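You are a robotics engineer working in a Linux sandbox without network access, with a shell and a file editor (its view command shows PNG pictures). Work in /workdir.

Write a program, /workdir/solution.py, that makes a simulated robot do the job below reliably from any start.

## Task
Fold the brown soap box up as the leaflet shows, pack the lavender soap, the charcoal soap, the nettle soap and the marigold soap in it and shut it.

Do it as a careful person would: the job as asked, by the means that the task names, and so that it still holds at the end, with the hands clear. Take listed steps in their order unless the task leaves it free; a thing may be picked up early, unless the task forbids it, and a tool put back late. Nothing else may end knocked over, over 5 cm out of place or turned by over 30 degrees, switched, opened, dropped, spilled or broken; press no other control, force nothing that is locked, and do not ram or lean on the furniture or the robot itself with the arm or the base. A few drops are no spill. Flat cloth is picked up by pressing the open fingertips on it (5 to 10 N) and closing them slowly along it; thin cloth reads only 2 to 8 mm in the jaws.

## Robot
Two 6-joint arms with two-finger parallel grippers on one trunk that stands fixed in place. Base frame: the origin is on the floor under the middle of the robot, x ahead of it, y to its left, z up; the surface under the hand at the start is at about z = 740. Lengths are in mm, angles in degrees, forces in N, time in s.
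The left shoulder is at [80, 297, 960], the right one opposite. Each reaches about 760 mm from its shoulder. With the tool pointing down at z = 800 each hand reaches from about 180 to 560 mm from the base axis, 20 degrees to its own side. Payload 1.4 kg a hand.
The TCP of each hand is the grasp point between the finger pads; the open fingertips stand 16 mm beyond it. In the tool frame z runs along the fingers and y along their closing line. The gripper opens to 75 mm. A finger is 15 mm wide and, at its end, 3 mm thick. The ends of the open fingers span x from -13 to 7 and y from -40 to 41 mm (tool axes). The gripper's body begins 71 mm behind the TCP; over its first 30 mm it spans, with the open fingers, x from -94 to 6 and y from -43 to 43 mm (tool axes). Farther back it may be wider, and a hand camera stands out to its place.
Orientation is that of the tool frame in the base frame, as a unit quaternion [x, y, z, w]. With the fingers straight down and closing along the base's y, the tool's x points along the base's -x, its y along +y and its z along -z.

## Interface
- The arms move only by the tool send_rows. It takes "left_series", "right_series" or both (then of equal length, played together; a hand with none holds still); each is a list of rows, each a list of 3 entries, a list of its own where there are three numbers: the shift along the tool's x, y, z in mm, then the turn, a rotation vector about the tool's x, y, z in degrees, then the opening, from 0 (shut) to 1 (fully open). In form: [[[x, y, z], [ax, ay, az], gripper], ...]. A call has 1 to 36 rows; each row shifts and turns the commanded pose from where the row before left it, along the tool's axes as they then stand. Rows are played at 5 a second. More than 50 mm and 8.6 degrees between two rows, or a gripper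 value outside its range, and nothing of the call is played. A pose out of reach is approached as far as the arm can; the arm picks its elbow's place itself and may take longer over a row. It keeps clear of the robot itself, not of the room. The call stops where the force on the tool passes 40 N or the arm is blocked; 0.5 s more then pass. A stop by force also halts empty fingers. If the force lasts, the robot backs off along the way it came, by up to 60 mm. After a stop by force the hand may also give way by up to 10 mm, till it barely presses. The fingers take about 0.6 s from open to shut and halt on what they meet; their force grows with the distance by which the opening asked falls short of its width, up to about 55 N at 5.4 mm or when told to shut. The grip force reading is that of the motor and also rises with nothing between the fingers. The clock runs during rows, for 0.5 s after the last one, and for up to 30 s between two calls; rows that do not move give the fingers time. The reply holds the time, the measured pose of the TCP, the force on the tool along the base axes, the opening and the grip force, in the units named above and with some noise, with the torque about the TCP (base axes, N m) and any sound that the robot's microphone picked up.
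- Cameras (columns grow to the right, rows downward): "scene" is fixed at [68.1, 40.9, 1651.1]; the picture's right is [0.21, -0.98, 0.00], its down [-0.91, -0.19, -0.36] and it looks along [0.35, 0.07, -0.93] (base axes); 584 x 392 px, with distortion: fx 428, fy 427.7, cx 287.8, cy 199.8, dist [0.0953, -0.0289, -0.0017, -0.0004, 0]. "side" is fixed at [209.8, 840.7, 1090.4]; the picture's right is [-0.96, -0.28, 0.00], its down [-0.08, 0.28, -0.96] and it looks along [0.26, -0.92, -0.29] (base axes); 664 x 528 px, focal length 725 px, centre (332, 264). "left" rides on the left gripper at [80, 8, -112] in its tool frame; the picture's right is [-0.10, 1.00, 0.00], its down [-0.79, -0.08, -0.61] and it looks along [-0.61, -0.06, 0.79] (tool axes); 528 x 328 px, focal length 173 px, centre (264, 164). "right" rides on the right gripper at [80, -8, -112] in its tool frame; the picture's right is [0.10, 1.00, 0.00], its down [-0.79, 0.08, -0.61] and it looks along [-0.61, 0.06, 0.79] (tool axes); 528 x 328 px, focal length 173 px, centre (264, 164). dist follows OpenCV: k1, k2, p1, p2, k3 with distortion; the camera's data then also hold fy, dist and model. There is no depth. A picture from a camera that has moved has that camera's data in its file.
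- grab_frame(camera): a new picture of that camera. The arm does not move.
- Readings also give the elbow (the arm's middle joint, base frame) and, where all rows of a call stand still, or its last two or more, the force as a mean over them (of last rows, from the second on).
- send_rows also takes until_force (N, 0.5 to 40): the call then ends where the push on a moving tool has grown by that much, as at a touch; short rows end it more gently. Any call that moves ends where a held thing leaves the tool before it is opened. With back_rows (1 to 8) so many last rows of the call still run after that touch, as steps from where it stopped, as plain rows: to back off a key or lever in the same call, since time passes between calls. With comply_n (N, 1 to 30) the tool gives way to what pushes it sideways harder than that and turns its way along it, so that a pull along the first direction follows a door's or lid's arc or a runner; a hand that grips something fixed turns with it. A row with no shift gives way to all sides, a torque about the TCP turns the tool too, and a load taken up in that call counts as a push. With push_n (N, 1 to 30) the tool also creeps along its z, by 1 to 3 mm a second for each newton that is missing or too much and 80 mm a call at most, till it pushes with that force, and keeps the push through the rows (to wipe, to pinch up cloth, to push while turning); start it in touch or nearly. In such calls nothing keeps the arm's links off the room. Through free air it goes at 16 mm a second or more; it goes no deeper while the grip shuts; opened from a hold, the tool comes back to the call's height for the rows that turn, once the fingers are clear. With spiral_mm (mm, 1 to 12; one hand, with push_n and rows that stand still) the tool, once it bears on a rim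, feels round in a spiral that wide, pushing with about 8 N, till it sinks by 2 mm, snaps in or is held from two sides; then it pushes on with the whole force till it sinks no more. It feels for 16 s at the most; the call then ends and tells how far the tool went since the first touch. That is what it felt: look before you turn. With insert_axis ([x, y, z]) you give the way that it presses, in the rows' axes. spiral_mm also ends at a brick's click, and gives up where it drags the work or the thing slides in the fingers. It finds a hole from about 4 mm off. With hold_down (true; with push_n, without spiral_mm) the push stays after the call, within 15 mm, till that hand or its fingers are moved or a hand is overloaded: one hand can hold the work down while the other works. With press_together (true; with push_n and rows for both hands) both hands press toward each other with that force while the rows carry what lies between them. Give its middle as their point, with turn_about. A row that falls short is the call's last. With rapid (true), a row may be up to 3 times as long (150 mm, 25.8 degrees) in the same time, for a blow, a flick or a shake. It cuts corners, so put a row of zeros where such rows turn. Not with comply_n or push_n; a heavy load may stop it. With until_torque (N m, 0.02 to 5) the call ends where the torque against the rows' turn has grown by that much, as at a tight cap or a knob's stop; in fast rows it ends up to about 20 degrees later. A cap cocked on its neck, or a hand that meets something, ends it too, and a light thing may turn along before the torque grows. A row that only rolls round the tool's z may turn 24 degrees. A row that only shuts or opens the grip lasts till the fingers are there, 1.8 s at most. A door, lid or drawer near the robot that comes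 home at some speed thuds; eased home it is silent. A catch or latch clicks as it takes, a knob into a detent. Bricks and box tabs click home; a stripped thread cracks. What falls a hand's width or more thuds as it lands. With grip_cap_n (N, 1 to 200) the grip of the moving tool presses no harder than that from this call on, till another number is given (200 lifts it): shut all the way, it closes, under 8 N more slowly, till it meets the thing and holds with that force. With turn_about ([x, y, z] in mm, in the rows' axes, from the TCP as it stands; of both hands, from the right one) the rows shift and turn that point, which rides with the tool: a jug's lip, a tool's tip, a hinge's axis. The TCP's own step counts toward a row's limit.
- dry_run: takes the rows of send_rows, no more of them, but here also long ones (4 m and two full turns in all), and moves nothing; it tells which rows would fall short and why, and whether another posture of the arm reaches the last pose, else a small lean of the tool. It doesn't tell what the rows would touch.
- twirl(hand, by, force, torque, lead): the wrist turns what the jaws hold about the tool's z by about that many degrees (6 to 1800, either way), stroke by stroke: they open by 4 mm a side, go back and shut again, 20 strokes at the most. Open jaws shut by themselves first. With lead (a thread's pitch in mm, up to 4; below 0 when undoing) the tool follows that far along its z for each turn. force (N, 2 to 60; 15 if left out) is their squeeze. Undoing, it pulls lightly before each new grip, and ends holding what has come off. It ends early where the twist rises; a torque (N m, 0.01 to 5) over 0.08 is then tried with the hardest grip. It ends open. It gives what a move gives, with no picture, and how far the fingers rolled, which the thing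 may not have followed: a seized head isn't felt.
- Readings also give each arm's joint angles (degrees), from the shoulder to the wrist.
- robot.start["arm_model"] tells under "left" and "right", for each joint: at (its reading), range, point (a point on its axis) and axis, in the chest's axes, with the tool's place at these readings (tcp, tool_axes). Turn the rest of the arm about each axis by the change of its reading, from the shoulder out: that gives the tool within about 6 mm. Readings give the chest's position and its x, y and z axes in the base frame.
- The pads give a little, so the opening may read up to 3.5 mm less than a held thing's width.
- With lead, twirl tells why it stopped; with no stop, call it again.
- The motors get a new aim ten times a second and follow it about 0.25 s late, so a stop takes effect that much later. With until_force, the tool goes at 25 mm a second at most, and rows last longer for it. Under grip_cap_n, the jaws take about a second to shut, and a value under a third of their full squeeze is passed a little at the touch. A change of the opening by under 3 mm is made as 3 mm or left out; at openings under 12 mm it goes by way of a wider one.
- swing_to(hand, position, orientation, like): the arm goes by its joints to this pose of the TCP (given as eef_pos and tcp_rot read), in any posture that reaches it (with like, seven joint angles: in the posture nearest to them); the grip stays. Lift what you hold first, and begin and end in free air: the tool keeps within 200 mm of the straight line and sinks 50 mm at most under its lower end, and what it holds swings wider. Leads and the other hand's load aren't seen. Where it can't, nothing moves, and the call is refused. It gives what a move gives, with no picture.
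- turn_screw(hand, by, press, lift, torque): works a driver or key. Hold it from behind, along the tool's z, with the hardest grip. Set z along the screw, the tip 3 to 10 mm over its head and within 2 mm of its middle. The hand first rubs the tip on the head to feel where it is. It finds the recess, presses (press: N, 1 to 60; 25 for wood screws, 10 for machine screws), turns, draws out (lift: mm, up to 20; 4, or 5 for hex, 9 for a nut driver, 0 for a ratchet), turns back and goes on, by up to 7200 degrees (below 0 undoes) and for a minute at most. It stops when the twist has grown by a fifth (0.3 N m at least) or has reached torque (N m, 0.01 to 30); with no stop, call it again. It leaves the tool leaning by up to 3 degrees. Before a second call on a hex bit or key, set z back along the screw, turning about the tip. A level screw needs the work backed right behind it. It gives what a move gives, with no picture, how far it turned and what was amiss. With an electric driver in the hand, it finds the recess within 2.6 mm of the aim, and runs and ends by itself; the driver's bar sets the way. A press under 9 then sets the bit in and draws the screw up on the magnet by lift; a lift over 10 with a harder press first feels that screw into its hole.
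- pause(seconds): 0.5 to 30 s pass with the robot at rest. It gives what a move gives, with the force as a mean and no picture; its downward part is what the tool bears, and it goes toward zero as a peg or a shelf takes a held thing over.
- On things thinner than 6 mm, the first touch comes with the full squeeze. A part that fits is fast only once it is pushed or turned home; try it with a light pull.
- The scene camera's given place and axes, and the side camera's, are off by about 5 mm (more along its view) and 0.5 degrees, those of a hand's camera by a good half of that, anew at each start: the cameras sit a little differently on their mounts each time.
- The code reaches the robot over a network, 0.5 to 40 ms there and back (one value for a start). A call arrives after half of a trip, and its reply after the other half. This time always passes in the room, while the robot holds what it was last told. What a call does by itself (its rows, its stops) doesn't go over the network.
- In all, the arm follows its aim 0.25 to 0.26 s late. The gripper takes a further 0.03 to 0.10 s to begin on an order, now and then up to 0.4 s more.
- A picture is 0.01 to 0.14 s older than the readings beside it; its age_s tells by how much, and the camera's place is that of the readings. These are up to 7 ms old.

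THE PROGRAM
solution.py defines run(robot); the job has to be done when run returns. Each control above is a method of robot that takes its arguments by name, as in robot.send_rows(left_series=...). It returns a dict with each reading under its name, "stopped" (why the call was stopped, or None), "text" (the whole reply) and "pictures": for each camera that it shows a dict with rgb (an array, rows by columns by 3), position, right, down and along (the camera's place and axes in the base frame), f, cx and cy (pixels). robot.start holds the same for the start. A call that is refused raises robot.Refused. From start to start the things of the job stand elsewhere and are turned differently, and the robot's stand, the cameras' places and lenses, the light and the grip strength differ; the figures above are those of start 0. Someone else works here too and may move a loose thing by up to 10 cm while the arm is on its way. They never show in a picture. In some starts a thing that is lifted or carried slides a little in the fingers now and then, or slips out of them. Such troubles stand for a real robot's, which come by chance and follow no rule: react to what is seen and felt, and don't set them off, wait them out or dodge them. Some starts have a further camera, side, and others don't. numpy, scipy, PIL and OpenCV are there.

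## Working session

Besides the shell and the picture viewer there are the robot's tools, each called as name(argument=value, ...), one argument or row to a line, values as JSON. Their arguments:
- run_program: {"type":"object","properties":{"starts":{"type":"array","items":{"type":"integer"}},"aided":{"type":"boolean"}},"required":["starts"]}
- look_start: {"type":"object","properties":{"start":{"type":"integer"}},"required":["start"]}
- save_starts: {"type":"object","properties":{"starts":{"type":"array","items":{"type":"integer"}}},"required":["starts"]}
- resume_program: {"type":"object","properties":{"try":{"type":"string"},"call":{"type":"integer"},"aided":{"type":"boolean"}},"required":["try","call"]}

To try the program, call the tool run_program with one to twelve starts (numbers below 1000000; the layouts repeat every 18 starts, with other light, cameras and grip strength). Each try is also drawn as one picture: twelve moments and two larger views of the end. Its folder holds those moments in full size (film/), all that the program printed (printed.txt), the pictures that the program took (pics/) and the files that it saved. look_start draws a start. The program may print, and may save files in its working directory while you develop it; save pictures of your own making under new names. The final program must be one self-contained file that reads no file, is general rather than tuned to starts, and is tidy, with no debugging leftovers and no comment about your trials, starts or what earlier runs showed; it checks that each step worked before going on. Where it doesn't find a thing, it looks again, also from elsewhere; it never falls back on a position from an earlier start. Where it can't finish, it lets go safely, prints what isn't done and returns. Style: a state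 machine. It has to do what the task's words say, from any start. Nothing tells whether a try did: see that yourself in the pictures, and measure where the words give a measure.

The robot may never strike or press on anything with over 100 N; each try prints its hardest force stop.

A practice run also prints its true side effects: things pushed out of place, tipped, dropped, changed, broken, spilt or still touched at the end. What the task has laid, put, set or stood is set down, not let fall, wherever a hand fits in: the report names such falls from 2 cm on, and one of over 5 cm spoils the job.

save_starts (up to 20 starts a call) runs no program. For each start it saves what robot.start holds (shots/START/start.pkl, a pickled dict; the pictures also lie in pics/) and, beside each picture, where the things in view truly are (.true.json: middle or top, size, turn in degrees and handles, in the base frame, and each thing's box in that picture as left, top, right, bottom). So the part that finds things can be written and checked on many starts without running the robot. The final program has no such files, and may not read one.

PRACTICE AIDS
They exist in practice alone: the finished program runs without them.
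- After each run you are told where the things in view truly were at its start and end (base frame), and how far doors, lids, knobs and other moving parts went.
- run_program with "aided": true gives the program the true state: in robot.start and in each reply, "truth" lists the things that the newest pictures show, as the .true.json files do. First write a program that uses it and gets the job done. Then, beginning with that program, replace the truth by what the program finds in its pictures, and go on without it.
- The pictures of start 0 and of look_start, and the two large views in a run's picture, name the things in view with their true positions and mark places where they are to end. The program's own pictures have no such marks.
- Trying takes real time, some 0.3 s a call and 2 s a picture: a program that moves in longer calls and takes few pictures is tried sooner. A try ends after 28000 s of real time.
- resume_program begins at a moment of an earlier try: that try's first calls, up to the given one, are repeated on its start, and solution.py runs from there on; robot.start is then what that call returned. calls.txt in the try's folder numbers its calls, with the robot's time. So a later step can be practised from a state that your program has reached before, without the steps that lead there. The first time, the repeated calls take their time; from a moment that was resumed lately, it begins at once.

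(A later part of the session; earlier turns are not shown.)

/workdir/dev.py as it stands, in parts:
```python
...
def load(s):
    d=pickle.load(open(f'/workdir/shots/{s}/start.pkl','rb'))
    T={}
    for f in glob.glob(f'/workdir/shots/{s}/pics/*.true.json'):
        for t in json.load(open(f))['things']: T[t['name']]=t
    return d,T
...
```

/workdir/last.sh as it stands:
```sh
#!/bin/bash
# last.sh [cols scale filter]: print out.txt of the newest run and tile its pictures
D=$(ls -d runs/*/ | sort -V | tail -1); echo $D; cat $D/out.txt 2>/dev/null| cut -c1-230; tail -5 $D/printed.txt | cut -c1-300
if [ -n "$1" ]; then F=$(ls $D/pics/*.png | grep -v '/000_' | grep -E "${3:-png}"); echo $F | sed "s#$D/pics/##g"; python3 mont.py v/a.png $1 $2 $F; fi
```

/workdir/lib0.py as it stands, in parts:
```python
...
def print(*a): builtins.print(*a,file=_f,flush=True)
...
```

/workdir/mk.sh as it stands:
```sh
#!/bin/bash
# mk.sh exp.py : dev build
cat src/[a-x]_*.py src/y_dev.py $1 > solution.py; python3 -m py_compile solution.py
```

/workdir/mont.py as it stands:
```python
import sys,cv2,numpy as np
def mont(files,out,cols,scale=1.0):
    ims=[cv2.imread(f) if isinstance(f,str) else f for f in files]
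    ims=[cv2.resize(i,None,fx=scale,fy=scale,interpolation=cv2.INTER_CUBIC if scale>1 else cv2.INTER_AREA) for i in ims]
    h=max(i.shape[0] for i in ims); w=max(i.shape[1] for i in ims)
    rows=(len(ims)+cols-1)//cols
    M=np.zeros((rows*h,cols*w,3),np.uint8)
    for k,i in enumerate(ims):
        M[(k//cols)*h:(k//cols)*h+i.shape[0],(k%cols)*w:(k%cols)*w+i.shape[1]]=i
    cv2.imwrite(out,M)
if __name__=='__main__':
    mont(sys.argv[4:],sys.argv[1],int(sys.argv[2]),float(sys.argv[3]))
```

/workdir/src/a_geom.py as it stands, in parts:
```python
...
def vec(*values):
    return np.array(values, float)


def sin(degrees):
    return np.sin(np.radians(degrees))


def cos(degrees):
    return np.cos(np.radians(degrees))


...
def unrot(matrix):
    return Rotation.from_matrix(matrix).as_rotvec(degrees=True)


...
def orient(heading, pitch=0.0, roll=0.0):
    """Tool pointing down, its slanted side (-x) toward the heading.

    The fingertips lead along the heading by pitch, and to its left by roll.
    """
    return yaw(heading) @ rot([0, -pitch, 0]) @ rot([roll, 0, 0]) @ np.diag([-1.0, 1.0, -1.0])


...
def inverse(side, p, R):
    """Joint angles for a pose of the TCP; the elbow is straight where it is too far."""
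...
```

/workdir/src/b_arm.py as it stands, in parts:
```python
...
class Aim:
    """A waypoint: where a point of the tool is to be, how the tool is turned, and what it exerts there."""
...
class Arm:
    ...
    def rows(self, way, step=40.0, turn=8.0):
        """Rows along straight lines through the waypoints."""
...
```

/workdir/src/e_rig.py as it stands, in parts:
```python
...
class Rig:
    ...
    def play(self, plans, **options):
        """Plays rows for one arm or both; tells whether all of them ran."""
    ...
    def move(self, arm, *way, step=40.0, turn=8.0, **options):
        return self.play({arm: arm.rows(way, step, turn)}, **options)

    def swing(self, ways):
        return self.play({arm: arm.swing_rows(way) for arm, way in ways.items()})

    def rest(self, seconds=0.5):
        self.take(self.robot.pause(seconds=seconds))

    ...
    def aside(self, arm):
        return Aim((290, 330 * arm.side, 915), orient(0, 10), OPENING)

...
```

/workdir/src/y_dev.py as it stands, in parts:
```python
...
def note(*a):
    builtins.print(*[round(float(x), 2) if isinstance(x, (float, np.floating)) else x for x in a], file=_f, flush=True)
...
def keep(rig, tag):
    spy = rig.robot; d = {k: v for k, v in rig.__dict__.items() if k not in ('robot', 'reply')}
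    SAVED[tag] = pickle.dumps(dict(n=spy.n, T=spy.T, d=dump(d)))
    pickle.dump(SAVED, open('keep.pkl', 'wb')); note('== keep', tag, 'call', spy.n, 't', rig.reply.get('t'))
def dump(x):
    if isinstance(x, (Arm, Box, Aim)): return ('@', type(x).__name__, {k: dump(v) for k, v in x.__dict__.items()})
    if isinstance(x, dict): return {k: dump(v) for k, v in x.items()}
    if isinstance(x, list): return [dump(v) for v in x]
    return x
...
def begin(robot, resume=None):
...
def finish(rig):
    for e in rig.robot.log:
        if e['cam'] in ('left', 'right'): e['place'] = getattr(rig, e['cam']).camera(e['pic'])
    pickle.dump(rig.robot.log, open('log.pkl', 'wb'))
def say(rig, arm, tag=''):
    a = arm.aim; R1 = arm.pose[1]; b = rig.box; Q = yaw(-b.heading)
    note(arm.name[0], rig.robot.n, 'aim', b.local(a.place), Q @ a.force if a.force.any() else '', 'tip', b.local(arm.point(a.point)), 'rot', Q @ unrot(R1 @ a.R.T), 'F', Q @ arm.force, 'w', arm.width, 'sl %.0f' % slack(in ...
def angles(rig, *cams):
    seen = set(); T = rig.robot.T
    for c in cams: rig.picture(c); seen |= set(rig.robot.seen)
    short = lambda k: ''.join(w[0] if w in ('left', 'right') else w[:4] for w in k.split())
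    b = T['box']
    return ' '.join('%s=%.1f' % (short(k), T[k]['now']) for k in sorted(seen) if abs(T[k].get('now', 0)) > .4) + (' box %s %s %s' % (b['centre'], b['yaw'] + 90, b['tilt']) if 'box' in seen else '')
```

resume_program(
  try="015_start17",
  call=43,
  aided=true,
)

```text
start 17: the program ran to its end; ended at 125 s after 41 calls; force stops 0; side effects: soap box is still touched; picture: runs/019_start17/film.png
truly, at the start (base frame, mm): brown soap box middle [475.0, -24.0, 741.0], turned -86.0 degrees; lavender soap middle [366.0, 171.0, 752.0], turned 121.0 degrees; brown soap box inside top [477.0, -24.0, 743.0], turned -86.0 degrees; charcoal soap middle [590.0, 177.0, 752.0], turned 156.0 degrees; nettle soap middle [520.0, -225.0, 752.0], turned 0.0 degrees; marigold soap middle [517.0, -344.0, 752.0], turned 93.0 degrees; brown soap box left front ear middle [373.0, 80.0, 741.0], turned to 0.0 degrees (shut 90.0, open 0.0); brown soap box inner wall middle [337.0, -34.0, 741.0], turned to 0.0 degrees (shut 90.0, open 0.0); brown soap box wall top middle [359.0, -32.0, 741.0], turned to 0.0 degrees (shut 90.0, open 0.0); brown soap box front wall middle [382.0, -31.0, 741.0], turned to -0.0 degrees (shut 90.0, open 0.0); brown soap box right front ear middle [388.0, -142.0, 741.0], turned to 0.0 degrees (shut 90.0, open 0.0); brown soap box left side middle [467.0, 87.0, 741.0], turned to 0.0 degrees (shut 90.0, open 0.0); brown soap box right side middle [483.0, -135.0, 741.0], turned to 0.0 degrees (shut 90.0, open 0.0); brown soap box left back ear middle [560.0, 93.0, 741.0], turned to 0.0 degrees (shut 90.0, open 0.0); brown soap box back wall middle [569.0, -18.0, 741.0], turned to -0.0 degrees (shut 90.0, open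 0.0); brown soap box right back ear middle [576.0, -128.0, 741.0], turned to 0.0 degrees (shut 90.0, open 0.0)
truly, at the end (base frame, mm): brown soap box middle [437.0, -27.0, 741.0], turned -85.0 degrees; lavender soap middle [366.0, 171.0, 752.0], turned 121.0 degrees; brown soap box inside top [439.0, -27.0, 743.0], turned -85.0 degrees; charcoal soap middle [590.0, 177.0, 752.0], turned 156.0 degrees; nettle soap middle [520.0, -225.0, 752.0], turned 0.0 degrees; marigold soap middle [517.0, -344.0, 752.0], turned 93.0 degrees; brown soap box right side middle [447.0, -137.0, 746.0], turned to 12.2 degrees (shut 90.0, open 0.0); brown soap box front wall middle [344.0, -35.0, 742.0], turned to 0.1 degrees (shut 90.0, open 0.0); brown soap box left side middle [427.0, 84.0, 742.0], turned to 0.1 degrees (shut 90.0, open 0.0); brown soap box right front ear middle [353.0, -146.0, 746.0], turned to 0.0 degrees (shut 90.0, open 0.0); brown soap box wall top middle [321.0, -37.0, 742.0], turned to -0.0 degrees (shut 90.0, open 0.0); brown soap box right back ear middle [540.0, -129.0, 746.0], turned to 0.0 degrees (shut 90.0, open 0.0); brown soap box back wall middle [531.0, -19.0, 741.0], turned to 0.1 degrees (shut 90.0, open 0.0); brown soap box inner wall middle [299.0, -39.0, 742.0], turned to -0.0 degrees (shut 90.0, open 0.0); brown soap box left front ear middle [333.0, 75.0, 742.0], turned to 0.0 degrees (shut 90.0, open 0.0); brown soap box left back ear middle [520.0, 92.0, 742.0], turned to 0.1 degrees (shut 90.0, open 0.0)
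truly, parts that move: brown soap box left front ear turns from 90 (shut) to 0 (open) degrees: 0 at the start, 0 to 0 on the way, 0 at the end; brown soap box inner wall turns from 90 (shut) to 0 (open) degrees: 0 at the start, 0 to 0 on the way, -0 at the end; brown soap box wall top turns from 90 (shut) to 0 (open) degrees: 0 at the start, 0 to 0 on the way, -0 at the end; brown soap box front wall turns from 90 (shut) to 0 (open) degrees: -0 at the start, -0 to 0.1 on the way, 0.1 at the end; brown soap box right front ear turns from 90 (shut) to 0 (open) degrees: 0 at the start, 0 to 0 on the way, 0 at the end; brown soap box left side turns from 90 (shut) to 0 (open) degrees: 0 at the start, 0 to 0.1 on the way, 0.1 at the end; brown soap box right side turns from 90 (shut) to 0 (open) degrees: 0 at the start, 0 to 12.2 on the way, 12.2 at the end; brown soap box left back ear turns from 90 (shut) to 0 (open) degrees: 0 at the start, 0 to 0.1 on the way, 0.1 at the end
```

```bash
cd /workdir; ./last.sh
```

```text
runs/019_start17/
r 50 aim [ -20.  -105.7   30. ] [-0.  9.  0.] tip [-17.  -57.9  33.5] rot [ 8.6 -1.2  1.9] F [ 2.9  0.7 -0.6] w 75.0 sl 44 rside=12.2 box [437.0, -27.0, 741.0] 5.0 0
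rside=12.2 box [437.0, -27.0, 741.0] 5.0 0
== keep pried call 54 t 70.4
r 56 aim [  0.  -99.6  30.3] [0.  7.9 1.4] tip [  2.5 -57.9  45.6] rot [ 7.6 -1.5  1.1] F [1.2 0.8 0.1] w 0.0 sl 39 rside=12.2 box [437.0, -27.0, 741.0] 5.0 0
rest rside=12.2 box [437.0, -27.0, 741.0] 5.0 0
r 60 aim [  0.  -91.8  31.4] [-0.   8.  -0.7] tip [  0.5 -51.   41.1] rot [ 7.6 -0.7  1. ] F [-8.2 -2.4  0.2] w 0.0 sl 40 rside=12.2 box [437.0, -27.0, 741.0] 5.0 0
rest rside=12.2 box [437.0, -27.0, 741.0] 5.0 0
r 64 aim [  0.  -84.   30.5] [-0.   7.5 -2.7] tip [  0.6 -46.6  33.5] rot [ 6.9 -0.6  1.1] F [-3.6 -1.4  0.6] w 0.0 sl 40 rside=12.2 box [437.0, -27.0, 741.0] 5.0 0
rest rside=12.2 box [437.0, -27.0, 741.0] 5.0 0
r 68 aim [ -0.  -76.7  27.6] [-0.   6.6 -4.6] tip [ -0.7 -45.6  23.3] rot [ 5.3 -0.2  1. ] F [-6.1 -1.7  0.4] w 0.0 sl 40 rside=12.2 box [437.0, -27.0, 741.0] 5.0 0
rest rside=12.2 box [437.0, -27.0, 741.0] 5.0 0
r 72 aim [ -0.  -70.3  22.9] [ 0.   5.1 -6.1] tip [ -2.7 -47.3  11.7] rot [3.5 0.1 0.9] F [-8.7 -4.   0.9] w 0.0 sl 40 rside=12.2 box [437.0, -27.0, 741.0] 5.0 0
rest rside=12.2 box [437.0, -27.0, 741.0] 5.0 0
r 76 aim [ -0.  -65.5  16.7] [-0.   3.4 -7.3] tip [ -5.2 -52.5   3.9] rot [1.7 0.8 0.4] F [-3.7 -0.9  1.8] w 0.0 sl 41 rside=12.2 box [437.0, -27.0, 741.0] 5.0 0
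rest rside=12.2 box [437.0, -27.0, 741.0] 5.0 0
r 80 aim [ -0.  -62.4   9.5] [-0.   1.4 -7.9] tip [ -4.2 -54.9   3.2] rot [1.1 1.  0.4] F [-3.4 -1.6  5.1] w 0.0 sl 41 rside=12.2 box [437.0, -27.0, 741.0] 5.0 0
rest rside=12.2 box [437.0, -27.0, 741.0] 5.0 0
rest rside=12.2 box [437.0, -27.0, 741.0] 5.0 0
```

```bash
cd /workdir
cat > e6.py <<'E'

def run(robot):
    rig=begin(robot,('019_start17','pried'));L,R=rig.arms;W=rig.on_box;b=rig.box
    def c(th,r=26,f=0,ro=10):
        n=vec(0,sin(th),cos(th))
        return W(vec(0,-89,1.3)+r*vec(0,-cos(th),sin(th))-3*n,0,0,ro,0,force=f*n)
    out=W([0,-150,30],0,0,10,0)
    rig.move(R,W([0,-145,15],0,0,40,0),W([0,-140,2],0,0,40,0,force=(0,0,-2)),step=12);say(rig,R)
    rig.move(R,W([0,-120,2],0,0,40,0,force=(0,5,0)),step=8);say(rig,R,angles(rig,'right'))
    rig.move(R,c(30,f=8,ro=40),c(60,f=8,ro=25),step=8);say(rig,R,angles(rig,'right'))
    rig.move(R,W([0,-150,15],0,0,25,0),step=12);note('rest',angles(rig,'right'))
    for th in (80,95,110,125,140,155,170):
        rig.move(R,*[c(t,f=8,ro=25 if t<90 else 10) for t in list(range(60,th,20))+[th]],step=15);say(rig,R,angles(rig,'right'))
        rig.move(R,*[c(t,r=34,ro=25 if t<90 else 10) for t in list(range(60,th,20))[::-1]],W([0,-150,20],0,0,25,0),step=15);note('rest',angles(rig,'right'))
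    rig.rest(20);note('rest',angles(rig,'right'))
    finish(rig)
E
./mk.sh e6.py
```

```text
(no output)
```

resume_program(
  try="019_start17",
  call=54,
  aided=true,
)

```text
start 17: the program ran to its end; ended at 135 s after 37 calls; force stops 0; side effects: soap box is still touched; picture: runs/020_start17/film.png
truly, at the start (base frame, mm): brown soap box middle [475.0, -24.0, 741.0], turned -86.0 degrees; lavender soap middle [366.0, 171.0, 752.0], turned 121.0 degrees; brown soap box inside top [477.0, -24.0, 743.0], turned -86.0 degrees; charcoal soap middle [590.0, 177.0, 752.0], turned 156.0 degrees; nettle soap middle [520.0, -225.0, 752.0], turned 0.0 degrees; marigold soap middle [517.0, -344.0, 752.0], turned 93.0 degrees; brown soap box left front ear middle [373.0, 80.0, 741.0], turned to 0.0 degrees (shut 90.0, open 0.0); brown soap box inner wall middle [337.0, -34.0, 741.0], turned to 0.0 degrees (shut 90.0, open 0.0); brown soap box wall top middle [359.0, -32.0, 741.0], turned to 0.0 degrees (shut 90.0, open 0.0); brown soap box front wall middle [382.0, -31.0, 741.0], turned to -0.0 degrees (shut 90.0, open 0.0); brown soap box right front ear middle [388.0, -142.0, 741.0], turned to 0.0 degrees (shut 90.0, open 0.0); brown soap box left side middle [467.0, 87.0, 741.0], turned to 0.0 degrees (shut 90.0, open 0.0); brown soap box right side middle [483.0, -135.0, 741.0], turned to 0.0 degrees (shut 90.0, open 0.0); brown soap box left back ear middle [560.0, 93.0, 741.0], turned to 0.0 degrees (shut 90.0, open 0.0); brown soap box back wall middle [569.0, -18.0, 741.0], turned to -0.0 degrees (shut 90.0, open 0.0); brown soap box right back ear middle [576.0, -128.0, 741.0], turned to 0.0 degrees (shut 90.0, open 0.0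)
truly, at the end (base frame, mm): brown soap box middle [437.0, -27.0, 741.0], turned -85.0 degrees; lavender soap middle [366.0, 171.0, 752.0], turned 121.0 degrees; brown soap box inside top [439.0, -27.0, 743.0], turned -85.0 degrees; charcoal soap middle [590.0, 177.0, 752.0], turned 156.0 degrees; nettle soap middle [520.0, -225.0, 752.0], turned 0.0 degrees; marigold soap middle [517.0, -344.0, 752.0], turned 93.0 degrees; brown soap box right side middle [446.0, -122.0, 761.0], turned to 80.0 degrees (shut 90.0, open 0.0); brown soap box front wall middle [344.0, -35.0, 742.0], turned to 0.1 degrees (shut 90.0, open 0.0); brown soap box left side middle [427.0, 84.0, 742.0], turned to 0.1 degrees (shut 90.0, open 0.0); brown soap box wall top middle [321.0, -37.0, 742.0], turned to -0.0 degrees (shut 90.0, open 0.0); brown soap box back wall middle [531.0, -19.0, 741.0], turned to 0.1 degrees (shut 90.0, open 0.0); brown soap box right back ear middle [539.0, -115.0, 760.0], turned to -5.1 degrees (shut 90.0, open 0.0); brown soap box right front ear middle [352.0, -132.0, 760.0], turned to -5.1 degrees (shut 90.0, open 0.0); brown soap box inner wall middle [299.0, -39.0, 742.0], turned to -0.0 degrees (shut 90.0, open 0.0); brown soap box left front ear middle [333.0, 75.0, 742.0], turned to 0.0 degrees (shut 90.0, open 0.0); brown soap box left back ear middle [520.0, 92.0, 742.0], turned to 0.1 degrees (shut 90.0, open 0.0)
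truly, parts that move: brown soap box left front ear turns from 90 (shut) to 0 (open) degrees: 0 at the start, 0 to 0 on the way, 0 at the end; brown soap box inner wall turns from 90 (shut) to 0 (open) degrees: 0 at the start, 0 to 0 on the way, -0 at the end; brown soap box wall top turns from 90 (shut) to 0 (open) degrees: 0 at the start, 0 to 0 on the way, -0 at the end; brown soap box front wall turns from 90 (shut) to 0 (open) degrees: -0 at the start, -0 to 0.1 on the way, 0.1 at the end; brown soap box right front ear turns from 90 (shut) to 0 (open) degrees: 0 at the start, -17.3 to 0 on the way, -5.1 at the end; brown soap box left side turns from 90 (shut) to 0 (open) degrees: 0 at the start, 0 to 0.1 on the way, 0.1 at the end; brown soap box right side turns from 90 (shut) to 0 (open) degrees: 0 at the start, 0 to 142.7 on the way, 80 at the end; brown soap box left back ear turns from 90 (shut) to 0 (open) degrees: 0 at the start, 0 to 0.1 on the way, 0.1 at the end
```

```bash
cd /workdir; ./last.sh
```

```text
runs/020_start17/
r 55 aim [   0. -140.    2.] [ 0.  0. -2.] tip [  -0.1 -145.1   -0.1] rot [-0.9 -0.3  0.1] F [-3.5 -0.6  3.8] w 0.0 sl 44 
r 57 aim [  -0. -120.    2.] [-0.  5.  0.] tip [  -0.4 -125.2    2.2] rot [ 0.2  0.4 -0.2] F [ 8.4 -9.9 -2.8] w 0.0 sl 45 rside=12.1 box [437.0, -27.0, 741.0] 5.0 0
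r 59 aim [  -0.  -104.6   22.3] [0.  6.9 4. ] tip [  0.2 -90.9  33.8] rot [ 3.1 -0.2  0.5] F [-3.3 -4.9 -1.3] w 0.0 sl 44 rside=92.3 box [437.0, -27.0, 741.0] 5.0 0
rest rside=44.9 box [437.0, -27.0, 741.0] 5.0 0
r 63 aim [ -0.  -96.5  26.4] [0.  7.9 1.4] tip [ -0.2 -79.4  34.8] rot [ 3.6 -0.1  0.5] F [-6.9 -3.2  1. ] w 0.0 sl 45 rside=111.5 box [437.0, -27.0, 741.0] 5.0 0
rest rside=55.2 box [437.0, -27.0, 741.0] 5.0 0
r 67 aim [  0.  -89.7  27.5] [-0.   8.  -0.7] tip [ -0.2 -69.5  31.9] rot [ 4.  -0.6  0.6] F [-6.5 -5.2 -0.7] w 0.0 sl 40 rside=127.8 box [437.0, -27.0, 741.0] 5.0 0
rest rside=64.2 box [437.0, -27.0, 741.0] 5.0 0
r 71 aim [ -0.  -82.9  26.8] [-0.   7.5 -2.7] tip [ -0.3 -66.   28.8] rot [ 3.4 -0.7  0.7] F [-0.  -5.6  1.8] w 0.0 sl 40 rbackear=-0.9 rfronear=-0.9 rside=134.8 box [437.0, -27.0, 741.0] 5.0 0
rest rbackear=-1.1 rfronear=-1.1 rside=69.9 box [437.0, -27.0, 741.0] 5.0 0
r 75 aim [ -0.  -76.5  24.3] [-0.   6.6 -4.6] tip [ -1.  -64.   28.3] rot [ 2.8 -0.2  0.4] F [-4.4 -6.7  6. ] w 0.0 sl 41 rbackear=-4.5 rfronear=-4.5 rside=136.8 box [437.0, -27.0, 741.0] 5.0 0
rest rbackear=-1.1 rfronear=-1.1 rside=74.4 box [437.0, -27.0, 741.0] 5.0 0
r 79 aim [  0.  -71.   20.3] [ 0.   5.1 -6.1] tip [ -3.5 -49.8  10.4] rot [ 3.5 -0.1  0.7] F [-4.5 -2.1 -1.4] w 0.0 sl 41 rbackear=-1.1 rfronear=-1.1 rside=74.4 box [437.0, -27.0, 741.0] 5.0 0
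rest rbackear=-1.1 rfronear=-1.1 rside=58.4 box [437.0, -27.0, 741.0] 5.0 0
r 83 aim [  0.  -66.7  15. ] [-0.   3.4 -7.3] tip [ -5.7 -53.8   3.2] rot [2.  0.5 0.7] F [-9.6 -3.9  2.9] w 0.0 sl 41 rbackear=-1.1 rfronear=-1.1 rside=74.6 box [437.0, -27.0, 741.0] 5.0 0
rest rbackear=-1.1 rfronear=-1.1 rside=58.5 box [437.0, -27.0, 741.0] 5.0 0
r 87 aim [ -0.  -63.9   8.8] [-0.   1.4 -7.9] tip [ -2.3 -63.7  23.7] rot [ 1.   0.4 -0.1] F [-1.6 -2.9 14.1] w 0.0 sl 41 rbackear=-17.3 rfronear=-17.3 rside=142.7 box [437.0, -27.0, 741.0] 5.0 0
rest rbackear=-5.1 rfronear=-5.1 rside=80.0 box [437.0, -27.0, 741.0] 5.0 0
rest rbackear=-5.1 rfronear=-5.1 rside=80.0 box [437.0, -27.0, 741.0] 5.0 0
```

```bash
cd /workdir
cat > e6.py <<'E'

def run(robot):
    rig=begin(robot,('019_start17','pried'));L,R=rig.arms;W=rig.on_box;b=rig.box
    def c(th,r=26,f=0,ro=10,gap=0,off=3):
        n=vec(0,sin(th),cos(th))
        return W(vec(0,-88,1.3)+r*vec(0,-cos(th),sin(th))-off*n,0,0,ro,gap,force=f*n)
    rig.move(R,W([0,-145,15],0,0,40,0),W([0,-140,2],0,0,40,0,force=(0,0,-2)),W([0,-120,2],0,0,40,0,force=(0,5,0)),step=12)
    rig.move(R,c(30,f=6,ro=40),c(60,f=5,ro=25),c(85,f=4,ro=20),step=8);say(rig,R,angles(rig,'right'))
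    rig.move(R,W([0,-150,25],0,0,25,0),step=12);note('rest',angles(rig,'right'))
    rig.move(L,W([-10,45,40],5,5,-35,0),W([-10,60,3],5,5,-40,0),W([-10,60,3],5,5,-40,0,force=(0,0,-12)),step=15)
    p=lambda th,gap,r=15:c(th,r,0,90-th,gap,0)
    rig.move(R,W([0,-150,60],0,0,35,26),p(55,26,55),p(55,26),step=12);say(rig,R,angles(rig,'right'))
    rig.move(R,p(55,0),p(55,0));say(rig,R,angles(rig,'right'))
    def cycle(th,hold,n=1):
        for i in range(n): rig.move(R,p(70,0),p(th,0))
        rig.rest(hold);say(rig,R,angles(rig,'right'))
        rig.move(R,p(65,0),p(65,30),p(65,30),p(65,30));note('rest',angles(rig,'right'))
        rig.move(R,p(65,0),p(65,0))
    cycle(110,.5);cycle(110,25);cycle(110,.5,5)
    rig.move(R,p(65,20),p(65,20,70));note('rest',angles(rig,'right'))
    rig.rest();keep(rig,'side')
    finish(rig)
E
./mk.sh e6.py
```

```text
(no output)
```

resume_program(
  try="019_start17",
  call=54,
  aided=true,
)

```text
start 17: the program ran to its end; ended at 145 s after 35 calls; force stops 0; side effects: soap box is still touched; picture: runs/021_start17/film.png
truly, at the start (base frame, mm): brown soap box middle [475.0, -24.0, 741.0], turned -86.0 degrees; lavender soap middle [366.0, 171.0, 752.0], turned 121.0 degrees; brown soap box inside top [477.0, -24.0, 743.0], turned -86.0 degrees; charcoal soap middle [590.0, 177.0, 752.0], turned 156.0 degrees; nettle soap middle [520.0, -225.0, 752.0], turned 0.0 degrees; marigold soap middle [517.0, -344.0, 752.0], turned 93.0 degrees; brown soap box left front ear middle [373.0, 80.0, 741.0], turned to 0.0 degrees (shut 90.0, open 0.0); brown soap box inner wall middle [337.0, -34.0, 741.0], turned to 0.0 degrees (shut 90.0, open 0.0); brown soap box wall top middle [359.0, -32.0, 741.0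], turned to 0.0 degrees (shut 90.0, open 0.0); brown soap box front wall middle [382.0, -31.0, 741.0], turned to -0.0 degrees (shut 90.0, open 0.0); brown soap box right front ear middle [388.0, -142.0, 741.0], turned to 0.0 degrees (shut 90.0, open 0.0); brown soap box left side middle [467.0, 87.0, 741.0], turned to 0.0 degrees (shut 90.0, open 0.0); brown soap box right side middle [483.0, -135.0, 741.0], turned to 0.0 degrees (shut 90.0, open 0.0); brown soap box left back ear middle [560.0, 93.0, 741.0], turned to 0.0 degrees (shut 90.0, open 0.0); brown soap box back wall middle [569.0, -18.0, 741.0], turned to -0.0 degrees (shut 90.0, open 0.0); brown soap box right back ear middle [576.0, -128.0, 741.0], turned to 0.0 degrees (shut 90.0, open 0.0)
truly, at the end (base frame, mm): brown soap box middle [427.0, -2.0, 741.0], turned -87.0 degrees; lavender soap middle [366.0, 171.0, 752.0], turned 121.0 degrees; brown soap box inside top [429.0, -2.0, 743.0], turned -87.0 degrees; charcoal soap middle [590.0, 177.0, 752.0], turned 156.0 degrees; nettle soap middle [520.0, -225.0, 752.0], turned 0.0 degrees; marigold soap middle [517.0, -344.0, 752.0], turned 93.0 degrees; brown soap box left side middle [422.0, 109.0, 742.0], turned to 0.1 degrees (shut 90.0, open 0.0); brown soap box right side middle [433.0, -113.0, 746.0], turned to 12.6 degrees (shut 90.0, open 0.0); brown soap box front wall middle [334.0, -7.0, 742.0], turned to 0.1 degrees (shut 90.0, open 0.0); brown soap box back wall middle [521.0, 2.0, 741.0], turned to 0.0 degrees (shut 90.0, open 0.0); brown soap box right back ear middle [526.0, -108.0, 746.0], turned to 0.0 degrees (shut 90.0, open 0.0); brown soap box left front ear middle [327.0, 104.0, 742.0], turned to 0.0 degrees (shut 90.0,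 open 0.0); brown soap box wall top middle [311.0, -8.0, 742.0], turned to -0.0 degrees (shut 90.0, open 0.0); brown soap box left back ear middle [515.0, 113.0, 742.0], turned to 0.1 degrees (shut 90.0, open 0.0); brown soap box right front ear middle [338.0, -117.0, 746.0], turned to 0.0 degrees (shut 90.0, open 0.0); brown soap box inner wall middle [288.0, -9.0, 742.0], turned to -0.0 degrees (shut 90.0, open 0.0)
truly, parts that move: brown soap box left front ear turns from 90 (shut) to 0 (open) degrees: 0 at the start, 0 to 0 on the way, 0 at the end; brown soap box inner wall turns from 90 (shut) to 0 (open) degrees: 0 at the start, 0 to 0 on the way, -0 at the end; brown soap box wall top turns from 90 (shut) to 0 (open) degrees: 0 at the start, 0 to 0 on the way, -0 at the end; brown soap box front wall turns from 90 (shut) to 0 (open) degrees: -0 at the start, -0 to 0.1 on the way, 0.1 at the end; brown soap box right front ear turns from 90 (shut) to 0 (open) degrees: 0 at the start, 0 to 0 on the way, 0 at the end; brown soap box left side turns from 90 (shut) to 0 (open) degrees: 0 at the start, 0 to 0.1 on the way, 0.1 at the end; brown soap box right side turns from 90 (shut) to 0 (open) degrees: 0 at the start, 0 to 40.3 on the way, 12.6 at the end; brown soap box left back ear turns from 90 (shut) to 0 (open) degrees: 0 at the start, 0 to 0.1 on the way, 0.1 at the end
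```

```bash
cd /workdir; ./last.sh
```

```text
runs/021_start17/
r 57 aim [ -0.  -93.3  26.9] [-0.   4.   0.3] tip [  -0.5 -119.5   20.5] rot [-4.4  0.1 -0.3] F [-1.5 -9.6 -1.7] w 0.0 sl 43 rside=40.3 box [437.0, -27.0, 741.0] 5.0 0
rest rside=17.0 box [437.0, -27.0, 741.0] 5.0 0
r 62 aim [ -0.  -96.6  13.6]  tip [  1.6 -98.8  16.9] rot [ 0.1 -0.5  0.2] F [-2.7 -1.7  2.8] w 25.9 sl 47 rside=17.0 box [427.0, -2.0, 741.0] 3.0 0
r 64 aim [ -0.  -96.6  13.6]  tip [   1.5 -101.8   15.3] rot [-1.  -0.5 -0. ] F [ 0.5 -1.6  0.6] w 0.0 sl 47 rside=17.2 box [427.0, -2.0, 741.0] 3.0 0
r 67 aim [  0.  -82.9  15.4]  tip [ -0.1 -83.8  17.6] rot [ 0.2  0.1 -0. ] F [-4.5 -1.6  0.7] w 0.0 sl 16 rside=12.8 box [427.0, -2.0, 741.0] 3.0 0
rest rside=7.1 box [427.0, -2.0, 741.0] 3.0 0
r 73 aim [  0.  -82.9  15.4]  tip [  0.8 -83.3  17.5] rot [ 0.3 -0.2  0.3] F [-3.1 -0.4 -0.2] w 0.0 sl 16 rside=12.7 box [427.0, -2.0, 741.0] 3.0 0
rest rside=8.5 box [427.0, -2.0, 741.0] 3.0 0
r 83 aim [  0.  -82.9  15.4]  tip [ -0.2 -82.1  18.3] rot [ 0.3 -0.2  0.1] F [-3.4 -1.3 -0.1] w 0.0 sl 16 rside=12.7 box [427.0, -2.0, 741.0] 3.0 0
rest rside=6.4 box [427.0, -2.0, 741.0] 3.0 0
rest rside=12.6 box [427.0, -2.0, 741.0] 3.0 0
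== keep side call 89 t 144.5
```

```bash
cd /workdir
head -c 1500 runs/021_start17/calls.txt; echo; tail -3 runs/021_start17/calls.txt | cut -c1-300
cat > e7.py <<'E'

def run(robot):
    rig=begin(robot);rng=np.random.default_rng(1);D=[]
    rig.swing({arm: [rig.aside(arm)] for arm in rig.arms})
    base=None
    for k in range(36):
        if k%3==0: base={a:(vec(rng.uniform(300,450),a.side*rng.uniform(130,230),rng.uniform(850,900)),vec(rng.uniform(-20,20),rng.uniform(0,30),-a.side*rng.uniform(-10,45))) for a in rig.arms}
        s=(0,12,3)[k%3]
        base={a:(p+rng.normal(size=3)*s,o+rng.normal(size=3)*s/8) for a,(p,o) in base.items()}
        q0={a:inverse(a.side,*a.motor_pose) for a in rig.arms}
        rig.play({a:a.rows([Aim(base[a][0],orient(*base[a][1]),0)]) for a in rig.arms})
        q1={a:inverse(a.side,*a.motor_pose) for a in rig.arms}
        rig.rest()
        for a in rig.arms: D.append((a.side,q0[a],inverse(a.side,*a.sent),q1[a],inverse(a.side,*a.motor_pose),a.force))
    pickle.dump(D,open('lag.pkl','wb'))
    # reach near the stand
    for a in rig.arms[1:]:
        rig.swing({rig.left:[rig.aside(rig.left)]})
        for o in ((0,0,0),(90,0,0),(0,0,45),(0,30,0),(90,0,-30),(30,0,45),(45,30,0),(120,40,0)):
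            out=[]
            for z in (742,780,830):
                lo,hi=120,420
                while hi-lo>8:
                    x=(lo+hi)/2;aim=Aim((x,-60,z),orient(*o),0);p0,R0=a.sent
                    mid=Aim((400,-60,z),orient(*o),0)
                    r=rig.robot.dry_run(right_series=[[(R0.T@(mid.tcp-p0)).tolist(),unrot(R0.T@aim.R).tolist(),0],[(aim.R.T@(aim.tcp-mid.tcp)).tolist(),[0,0,0],0]])
                    if 'every row is in reach' in r['text']: hi=x
                    else: lo=x
                out.append(round(hi))
            note(o,out)
E
./mk.sh e7.py
```

```text
1 2.0 s send_rows
2 2.0 s grab_frame
3 4.7 s send_rows
4 5.7 s pause
5 5.7 s grab_frame
6 8.3 s send_rows
7 9.3 s pause
8 9.3 s grab_frame
9 11.2 s send_rows
10 12.2 s pause
11 12.2 s grab_frame
12 14.2 s send_rows
13 15.2 s pause
14 15.2 s grab_frame
15 17.3 s send_rows
16 18.3 s pause
17 18.3 s grab_frame
18 20.4 s send_rows
19 23.4 s send_rows
20 24.4 s pause
21 24.4 s grab_frame
22 27.0 s send_rows
23 28.0 s pause
24 28.0 s grab_frame
25 29.9 s send_rows
26 30.9 s pause
27 30.9 s grab_frame
28 32.9 s send_rows
29 33.9 s pause
30 33.9 s grab_frame
31 36.0 s send_rows
32 37.0 s pause
33 37.0 s grab_frame
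34 38.9 s send_rows
35 43.9 s pause
36 46.2 s send_rows
37 48.2 s send_rows
38 50.5 s send_rows
39 52.4 s send_rows
40 52.5 s grab_frame
41 52.5 s grab_frame
42 52.7 s grab_frame
43 53.9 s pause
44 55.4 s send_rows
45 58.9 s send_rows
46 61.0 s send_rows
47 62.8 s send_rows
48 64.7 s send_rows
49 65.4 s send_rows
50 65.5 s grab_frame
51 68.0 s send_rows
52 68.0 s grab_frame
53 69.4 s send_rows
54 70.4 s pause
55 73.1 s send_rows
56 75.5 s send_rows
57 75.5 s grab_frame
58 77.5 s send_rows
59 77.5 s grab_frame
60 81.7 s send_rows
61 84.2 s send_rows
62 84.2 s grab_frame
63 85.3 s send_rows
64 85.4 s grab_frame
65 87.5 s send_rows
66 88.5 s pause
67 88.5 s grab_frame
68 91.1 s send_rows
69 91.1 s grab_frame
70 92.2 s send_rows
71 94.1 s send_rows
72 119.7 s pause
73 119.7 s grab_frame
74 122.2 s send_rows
75 122.2 s grab_frame
76 123.3 s send_rows
77 125.7 s send_rows
78 128.
87 143.5 s send_rows
88 143.5 s grab_frame
89 144.5 s pause
```

run_program(
  starts=[4,9],
)

```text
start 4: the program ran to its end; ended at 84 s after 218 calls; force stops 0; side effects: none; picture: runs/022_start4/film.png
truly, at the start (base frame, mm): brown soap box middle [309.0, -66.0, 741.0], turned -86.0 degrees; lavender soap middle [281.0, 218.0, 752.0], turned 128.0 degrees; brown soap box inside top [311.0, -66.0, 743.0], turned -86.0 degrees; charcoal soap middle [523.0, 231.0, 752.0], turned 121.0 degrees; nettle soap middle [302.0, -234.0, 752.0], turned -14.0 degrees; marigold soap middle [414.0, -312.0, 752.0], turned 98.0 degrees; brown soap box left side middle [301.0, 45.0, 741.0], turned to 0.0 degrees (shut 90.0, open 0.0); brown soap box left front ear middle [207.0, 37.0, 741.0], turned to 0.0 degrees (shut 90.0, open 0.0); brown soap box right side middle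 [318.0, -177.0, 741.0], turned to 0.0 degrees (shut 90.0, open 0.0); brown soap box right front ear middle [223.0, -184.0, 741.0], turned to 0.0 degrees (shut 90.0, open 0.0); brown soap box right back ear middle [410.0, -170.0, 741.0], turned to 0.0 degrees (shut 90.0, open 0.0); brown soap box left back ear middle [394.0, 51.0, 741.0], turned to 0.0 degrees (shut 90.0, open 0.0); brown soap box front wall middle [216.0, -73.0, 741.0], turned to -0.0 degrees (shut 90.0, open 0.0); brown soap box wall top middle [193.0, -75.0, 741.0], turned to 0.0 degrees (shut 90.0, open 0.0); brown soap box back wall middle [403.0, -59.0, 741.0], turned to -0.0 degrees (shut 90.0, open 0.0); brown soap box inner wall middle [171.0, -76.0, 741.0], turned to 0.0 degrees (shut 90.0, open 0.0)
truly, at the end (base frame, mm): brown soap box middle [309.0, -66.0, 741.0], turned -86.0 degrees; lavender soap middle [281.0, 218.0, 752.0], turned 128.0 degrees; brown soap box inside top [311.0, -66.0, 743.0], turned -86.0 degrees; charcoal soap middle [523.0, 231.0, 752.0], turned 121.0 degrees; nettle soap middle [302.0, -234.0, 752.0], turned -14.0 degrees; marigold soap middle [414.0, -312.0, 752.0], turned 98.0 degrees; brown soap box right back ear middle [410.0, -170.0, 741.0], turned to 0.0 degrees (shut 90.0, open 0.0); gift crate middle [308.0, 400.0, 756.0], turned -90.0 degrees; brown soap box right lid wing middle [501.0, -154.0, 741.0], turned to 0.0 degrees (shut 90.0, open 0.0); brown soap box right side middle [318.0, -177.0, 741.0], turned to 0.0 degrees (shut 90.0, open 0.0); brown soap box back wall middle [403.0, -59.0, 741.0], turned to -0.0 degrees (shut 90.0, open 0.0); brown soap box lid middle [491.0, -53.0, 741.0], turned to 0.0 degrees (shut 90.0, open 0.0); brown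 soap box right front ear middle [223.0, -184.0, 741.0], turned to 0.0 degrees (shut 90.0, open 0.0); brown soap box lid flap middle [575.0, -47.0, 741.0], turned to 0.0 degrees (shut 90.0, open 0.0); brown soap box front wall middle [216.0, -73.0, 741.0], turned to -0.0 degrees (shut 90.0, open 0.0); brown soap box wall top middle [193.0, -75.0, 741.0], turned to 0.0 degrees (shut 90.0, open 0.0)
truly, parts that move: brown soap box left side turns from 90 (shut) to 0 (open) degrees: 0 at the start, 0 to 0 on the way, 0 at the end; brown soap box left front ear turns from 90 (shut) to 0 (open) degrees: 0 at the start, 0 to 0 on the way, 0 at the end; brown soap box right side turns from 90 (shut) to 0 (open) degrees: 0 at the start, 0 to 0 on the way, 0 at the end; brown soap box right front ear turns from 90 (shut) to 0 (open) degrees: 0 at the start, 0 to 0 on the way, 0 at the end; brown soap box right back ear turns from 90 (shut) to 0 (open) degrees: 0 at the start, 0 to 0 on the way, 0 at the end; brown soap box left back ear turns from 90 (shut) to 0 (open) degrees: 0 at the start, 0 to 0 on the way, 0 at the end; brown soap box front wall turns from 90 (shut) to 0 (open) degrees: -0 at the start, -0 to -0 on the way, -0 at the end; brown soap box wall top turns from 90 (shut) to 0 (open) degrees: 0 at the start, 0 to 0 on the way, 0 at the end

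start 9: the program ran to its end; ended at 82 s after 218 calls; force stops 0; side effects: none; picture: runs/022_start9/film.png
truly, at the start (base frame, mm): brown soap box middle [374.0, 34.0, 741.0], turned -86.0 degrees; lavender soap middle [606.0, 240.0, 752.0], turned -57.0 degrees; brown soap box inside top [376.0, 34.0, 743.0], turned -86.0 degrees; charcoal soap middle [328.0, 259.0, 752.0], turned 31.0 degrees; nettle soap middle [359.0, -174.0, 752.0], turned 147.0 degrees; marigold soap middle [561.0, -206.0, 752.0], turned 85.0 degrees; brown soap box right front ear middle [287.0, -84.0, 741.0], turned to 0.0 degrees (shut 90.0, open 0.0); brown soap box right side middle [382.0, -77.0, 741.0], turned to 0.0 degrees (shut 90.0, open 0.0); brown soap box left front ear middle [271.0, 138.0, 741.0], turned to 0.0 degrees (shut 90.0, open 0.0); brown soap box front wall middle [280.0, 27.0, 741.0], turned to -0.0 degrees (shut 90.0, open 0.0); brown soap box wall top middle [258.0, 25.0, 741.0], turned to -0.0 degrees (shut 90.0, open 0.0); brown soap box left side middle [366.0, 145.0, 741.0], turned to 0.0 degrees (shut 90.0, open 0.0); brown soap box inner wall middle [235.0, 24.0, 741.0], turned to -0.0 degrees (shut 90.0, open 0.0); brown soap box right back ear middle [475.0, -70.0, 741.0], turned to 0.0 degrees (shut 90.0, open 0.0); brown soap box back wall middle [467.0, 41.0, 741.0], turned to -0.0 degrees (shut 90.0, open 0.0); brown soap box left back ear middle [459.0, 151.0, 741.0], turned to 0.0 degrees (shut 90.0, open 0.0)
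truly, at the end (base frame, mm): brown soap box middle [374.0, 34.0, 741.0], turned -86.0 degrees; lavender soap middle [606.0, 240.0, 752.0], turned -57.0 degrees; brown soap box inside top [376.0, 34.0, 743.0], turned -86.0 degrees; charcoal soap middle [328.0, 259.0, 752.0], turned 31.0 degrees; nettle soap middle [359.0, -174.0, 752.0], turned 147.0 degrees; marigold soap middle [561.0, -206.0, 752.0], turned 85.0 degrees; brown soap box right side middle [382.0, -77.0, 741.0], turned to 0.0 degrees (shut 90.0, open 0.0); gift crate middle [408.0, 450.0, 756.0], turned -90.0 degrees; brown soap box right back ear middle [475.0, -70.0, 741.0], turned to 0.0 degrees (shut 90.0, open 0.0); brown soap box right front ear middle [287.0, -84.0, 741.0], turned to 0.0 degrees (shut 90.0, open 0.0); brown soap box left front ear middle [271.0, 138.0, 741.0], turned to 0.0 degrees (shut 90.0, open 0.0); brown soap box left side middle [366.0, 145.0, 741.0], turned to 0.0 degrees (shut 90.0, open 0.0); brown soap box right lid wing middle [566.0, -54.0, 741.0], turned to 0.0 degrees (shut 90.0, open 0.0); brown soap box left back ear middle [459.0, 151.0, 741.0], turned to 0.0 degrees (shut 90.0, open 0.0); brown soap box back wall middle [467.0, 41.0, 741.0], turned to -0.0 degrees (shut 90.0, open 0.0); brown soap box front wall middle [280.0, 27.0, 741.0], turned to -0.0 degrees (shut 90.0, open 0.0)
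truly, parts that move: brown soap box right front ear turns from 90 (shut) to 0 (open) degrees: 0 at the start, 0 to 0 on the way, 0 at the end; brown soap box right side turns from 90 (shut) to 0 (open) degrees: 0 at the start, 0 to 0 on the way, 0 at the end; brown soap box left front ear turns from 90 (shut) to 0 (open) degrees: 0 at the start, 0 to 0 on the way, 0 at the end; brown soap box front wall turns from 90 (shut) to 0 (open) degrees: -0 at the start, -0 to -0 on the way, -0 at the end; brown soap box wall top turns from 90 (shut) to 0 (open) degrees: -0 at the start, -0 to -0 on the way, -0 at the end; brown soap box left side turns from 90 (shut) to 0 (open) degrees: 0 at the start, 0 to 0 on the way, 0 at the end; brown soap box inner wall turns from 90 (shut) to 0 (open) degrees: -0 at the start, -0 to -0 on the way, -0 at the end; brown soap box right back ear turns from 90 (shut) to 0 (open) degrees: 0 at the start, 0 to 0 on the way, 0 at the end
```

```bash
cd /workdir; cat runs/022_start4/out.txt runs/022_start9/out.txt; python3 - <<'E'
import pickle,numpy as np
np.set_printoptions(suppress=True,linewidth=200,precision=2)
for s in (4,9):
  D=pickle.load(open(f'runs/022_start{s}/lag.pkl','rb'))
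  for side in (1,-1):
    d=[x for x in D if x[0]==side]
    q0,c,q1,q2=[np.array([x[i] for x in d]) for i in (1,2,3,4)]
    print(s,side,'creep',abs(q2-q1).mean(0))
    out=[]
    for j in range(6):
        m=abs(q2[:,j]-q0[:,j])>.15
        e=(c-q2)[m,j];sg=np.sign(q2-q0)[m,j]
        A=np.c_[sg,np.ones(m.sum())];k=np.linalg.lstsq(A,e,rcond=None)[0]
        out.append((k[0],k[1],np.std(e-A@k),m.sum()))
    print(np.array(out).T)
E
```

```text
(0, 0, 0) [172, 172, 172]
(90, 0, 0) [209, 190, 172]
(0, 0, 45) [265, 256, 172]
(0, 30, 0) [322, 322, 186]
(90, 0, -30) [261, 251, 190]
(30, 0, 45) [204, 190, 172]
(45, 30, 0) [275, 275, 186]
(120, 40, 0) [200, 186, 172]
(0, 0, 0) [172, 172, 172]
(90, 0, 0) [204, 190, 172]
(0, 0, 45) [265, 256, 172]
(0, 30, 0) [322, 322, 186]
(90, 0, -30) [261, 251, 190]
(30, 0, 45) [204, 190, 172]
(45, 30, 0) [275, 275, 186]
(120, 40, 0) [200, 186, 172]
4 1 creep [0.04 0.05 0.06 0.08 0.05 0.04]
[[ 0.13  0.24  0.25  0.13  0.28  0.17]
 [-0.02  0.04 -0.15  0.11  0.05  0.07]
 [ 0.08  0.2   0.18  0.24  0.17  0.16]
 [32.   28.   31.   31.   26.   33.  ]]
4 -1 creep [0.04 0.05 0.05 0.06 0.04 0.05]
[[ 0.12  0.24  0.2   0.25  0.3   0.22]
 [ 0.03  0.15 -0.34  0.16  0.14  0.02]
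 [ 0.08  0.2   0.2   0.24  0.16  0.17]
 [33.   30.   30.   33.   32.   31.  ]]
9 1 creep [0.04 0.04 0.05 0.06 0.06 0.05]
[[ 0.07  0.26  0.29  0.17  0.33  0.17]
 [-0.01  0.11 -0.29  0.1   0.02 -0.07]
 [ 0.17  0.33  0.4   0.32  0.16  0.17]
 [32.   32.   32.   29.   24.   30.  ]]
9 -1 creep [0.05 0.06 0.07 0.07 0.06 0.04]
[[ 0.05  0.22  0.19  0.28  0.23  0.17]
 [-0.02  0.03 -0.23  0.12 -0.01 -0.11]
 [ 0.19  0.32  0.34  0.36  0.16  0.31]
 [35.   32.   31.   32.   34.   33.  ]]
```

```bash
cd /workdir; ls shots/4/pics shots/10/pics shots/16/pics shots/2/pics| tr '\n' ' '; python3 mont.py v/a.png 3 0.8 shots/4/pics/000_scene.png shots/2/pics/000_scene.png shots/7/pics/000_scene.png shots/10/pics/000_scene.png shots/12/pics/000_scene.png shots/17/pics/000_scene.png
```

```text
shots/10/pics: 000_left.json 000_left.png 000_left.true.json 000_right.json 000_right.png 000_right.true.json 000_scene.json 000_scene.png 000_scene.true.json 000_side.json 000_side.png 000_side.true.json  shots/16/pics: 000_left.json 000_left.png 000_left.true.json 000_right.json 000_right.png 000_right.true.json 000_scene.json 000_scene.png 000_scene.true.json 000_side.json 000_side.png 000_side.true.json  shots/2/pics: 000_left.json 000_left.png 000_left.true.json 000_right.json 000_right.png 000_right.true.json 000_scene.json 000_scene.png 000_scene.true.json 000_side.json 000_side.png 000_side.true.json  shots/4/pics: 000_left.json 000_left.png 000_left.true.json 000_right.json 000_right.png 000_right.true.json 000_scene.json 000_scene.png 000_scene.true.json 000_side.json 000_side.png 000_side.true.json 
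```

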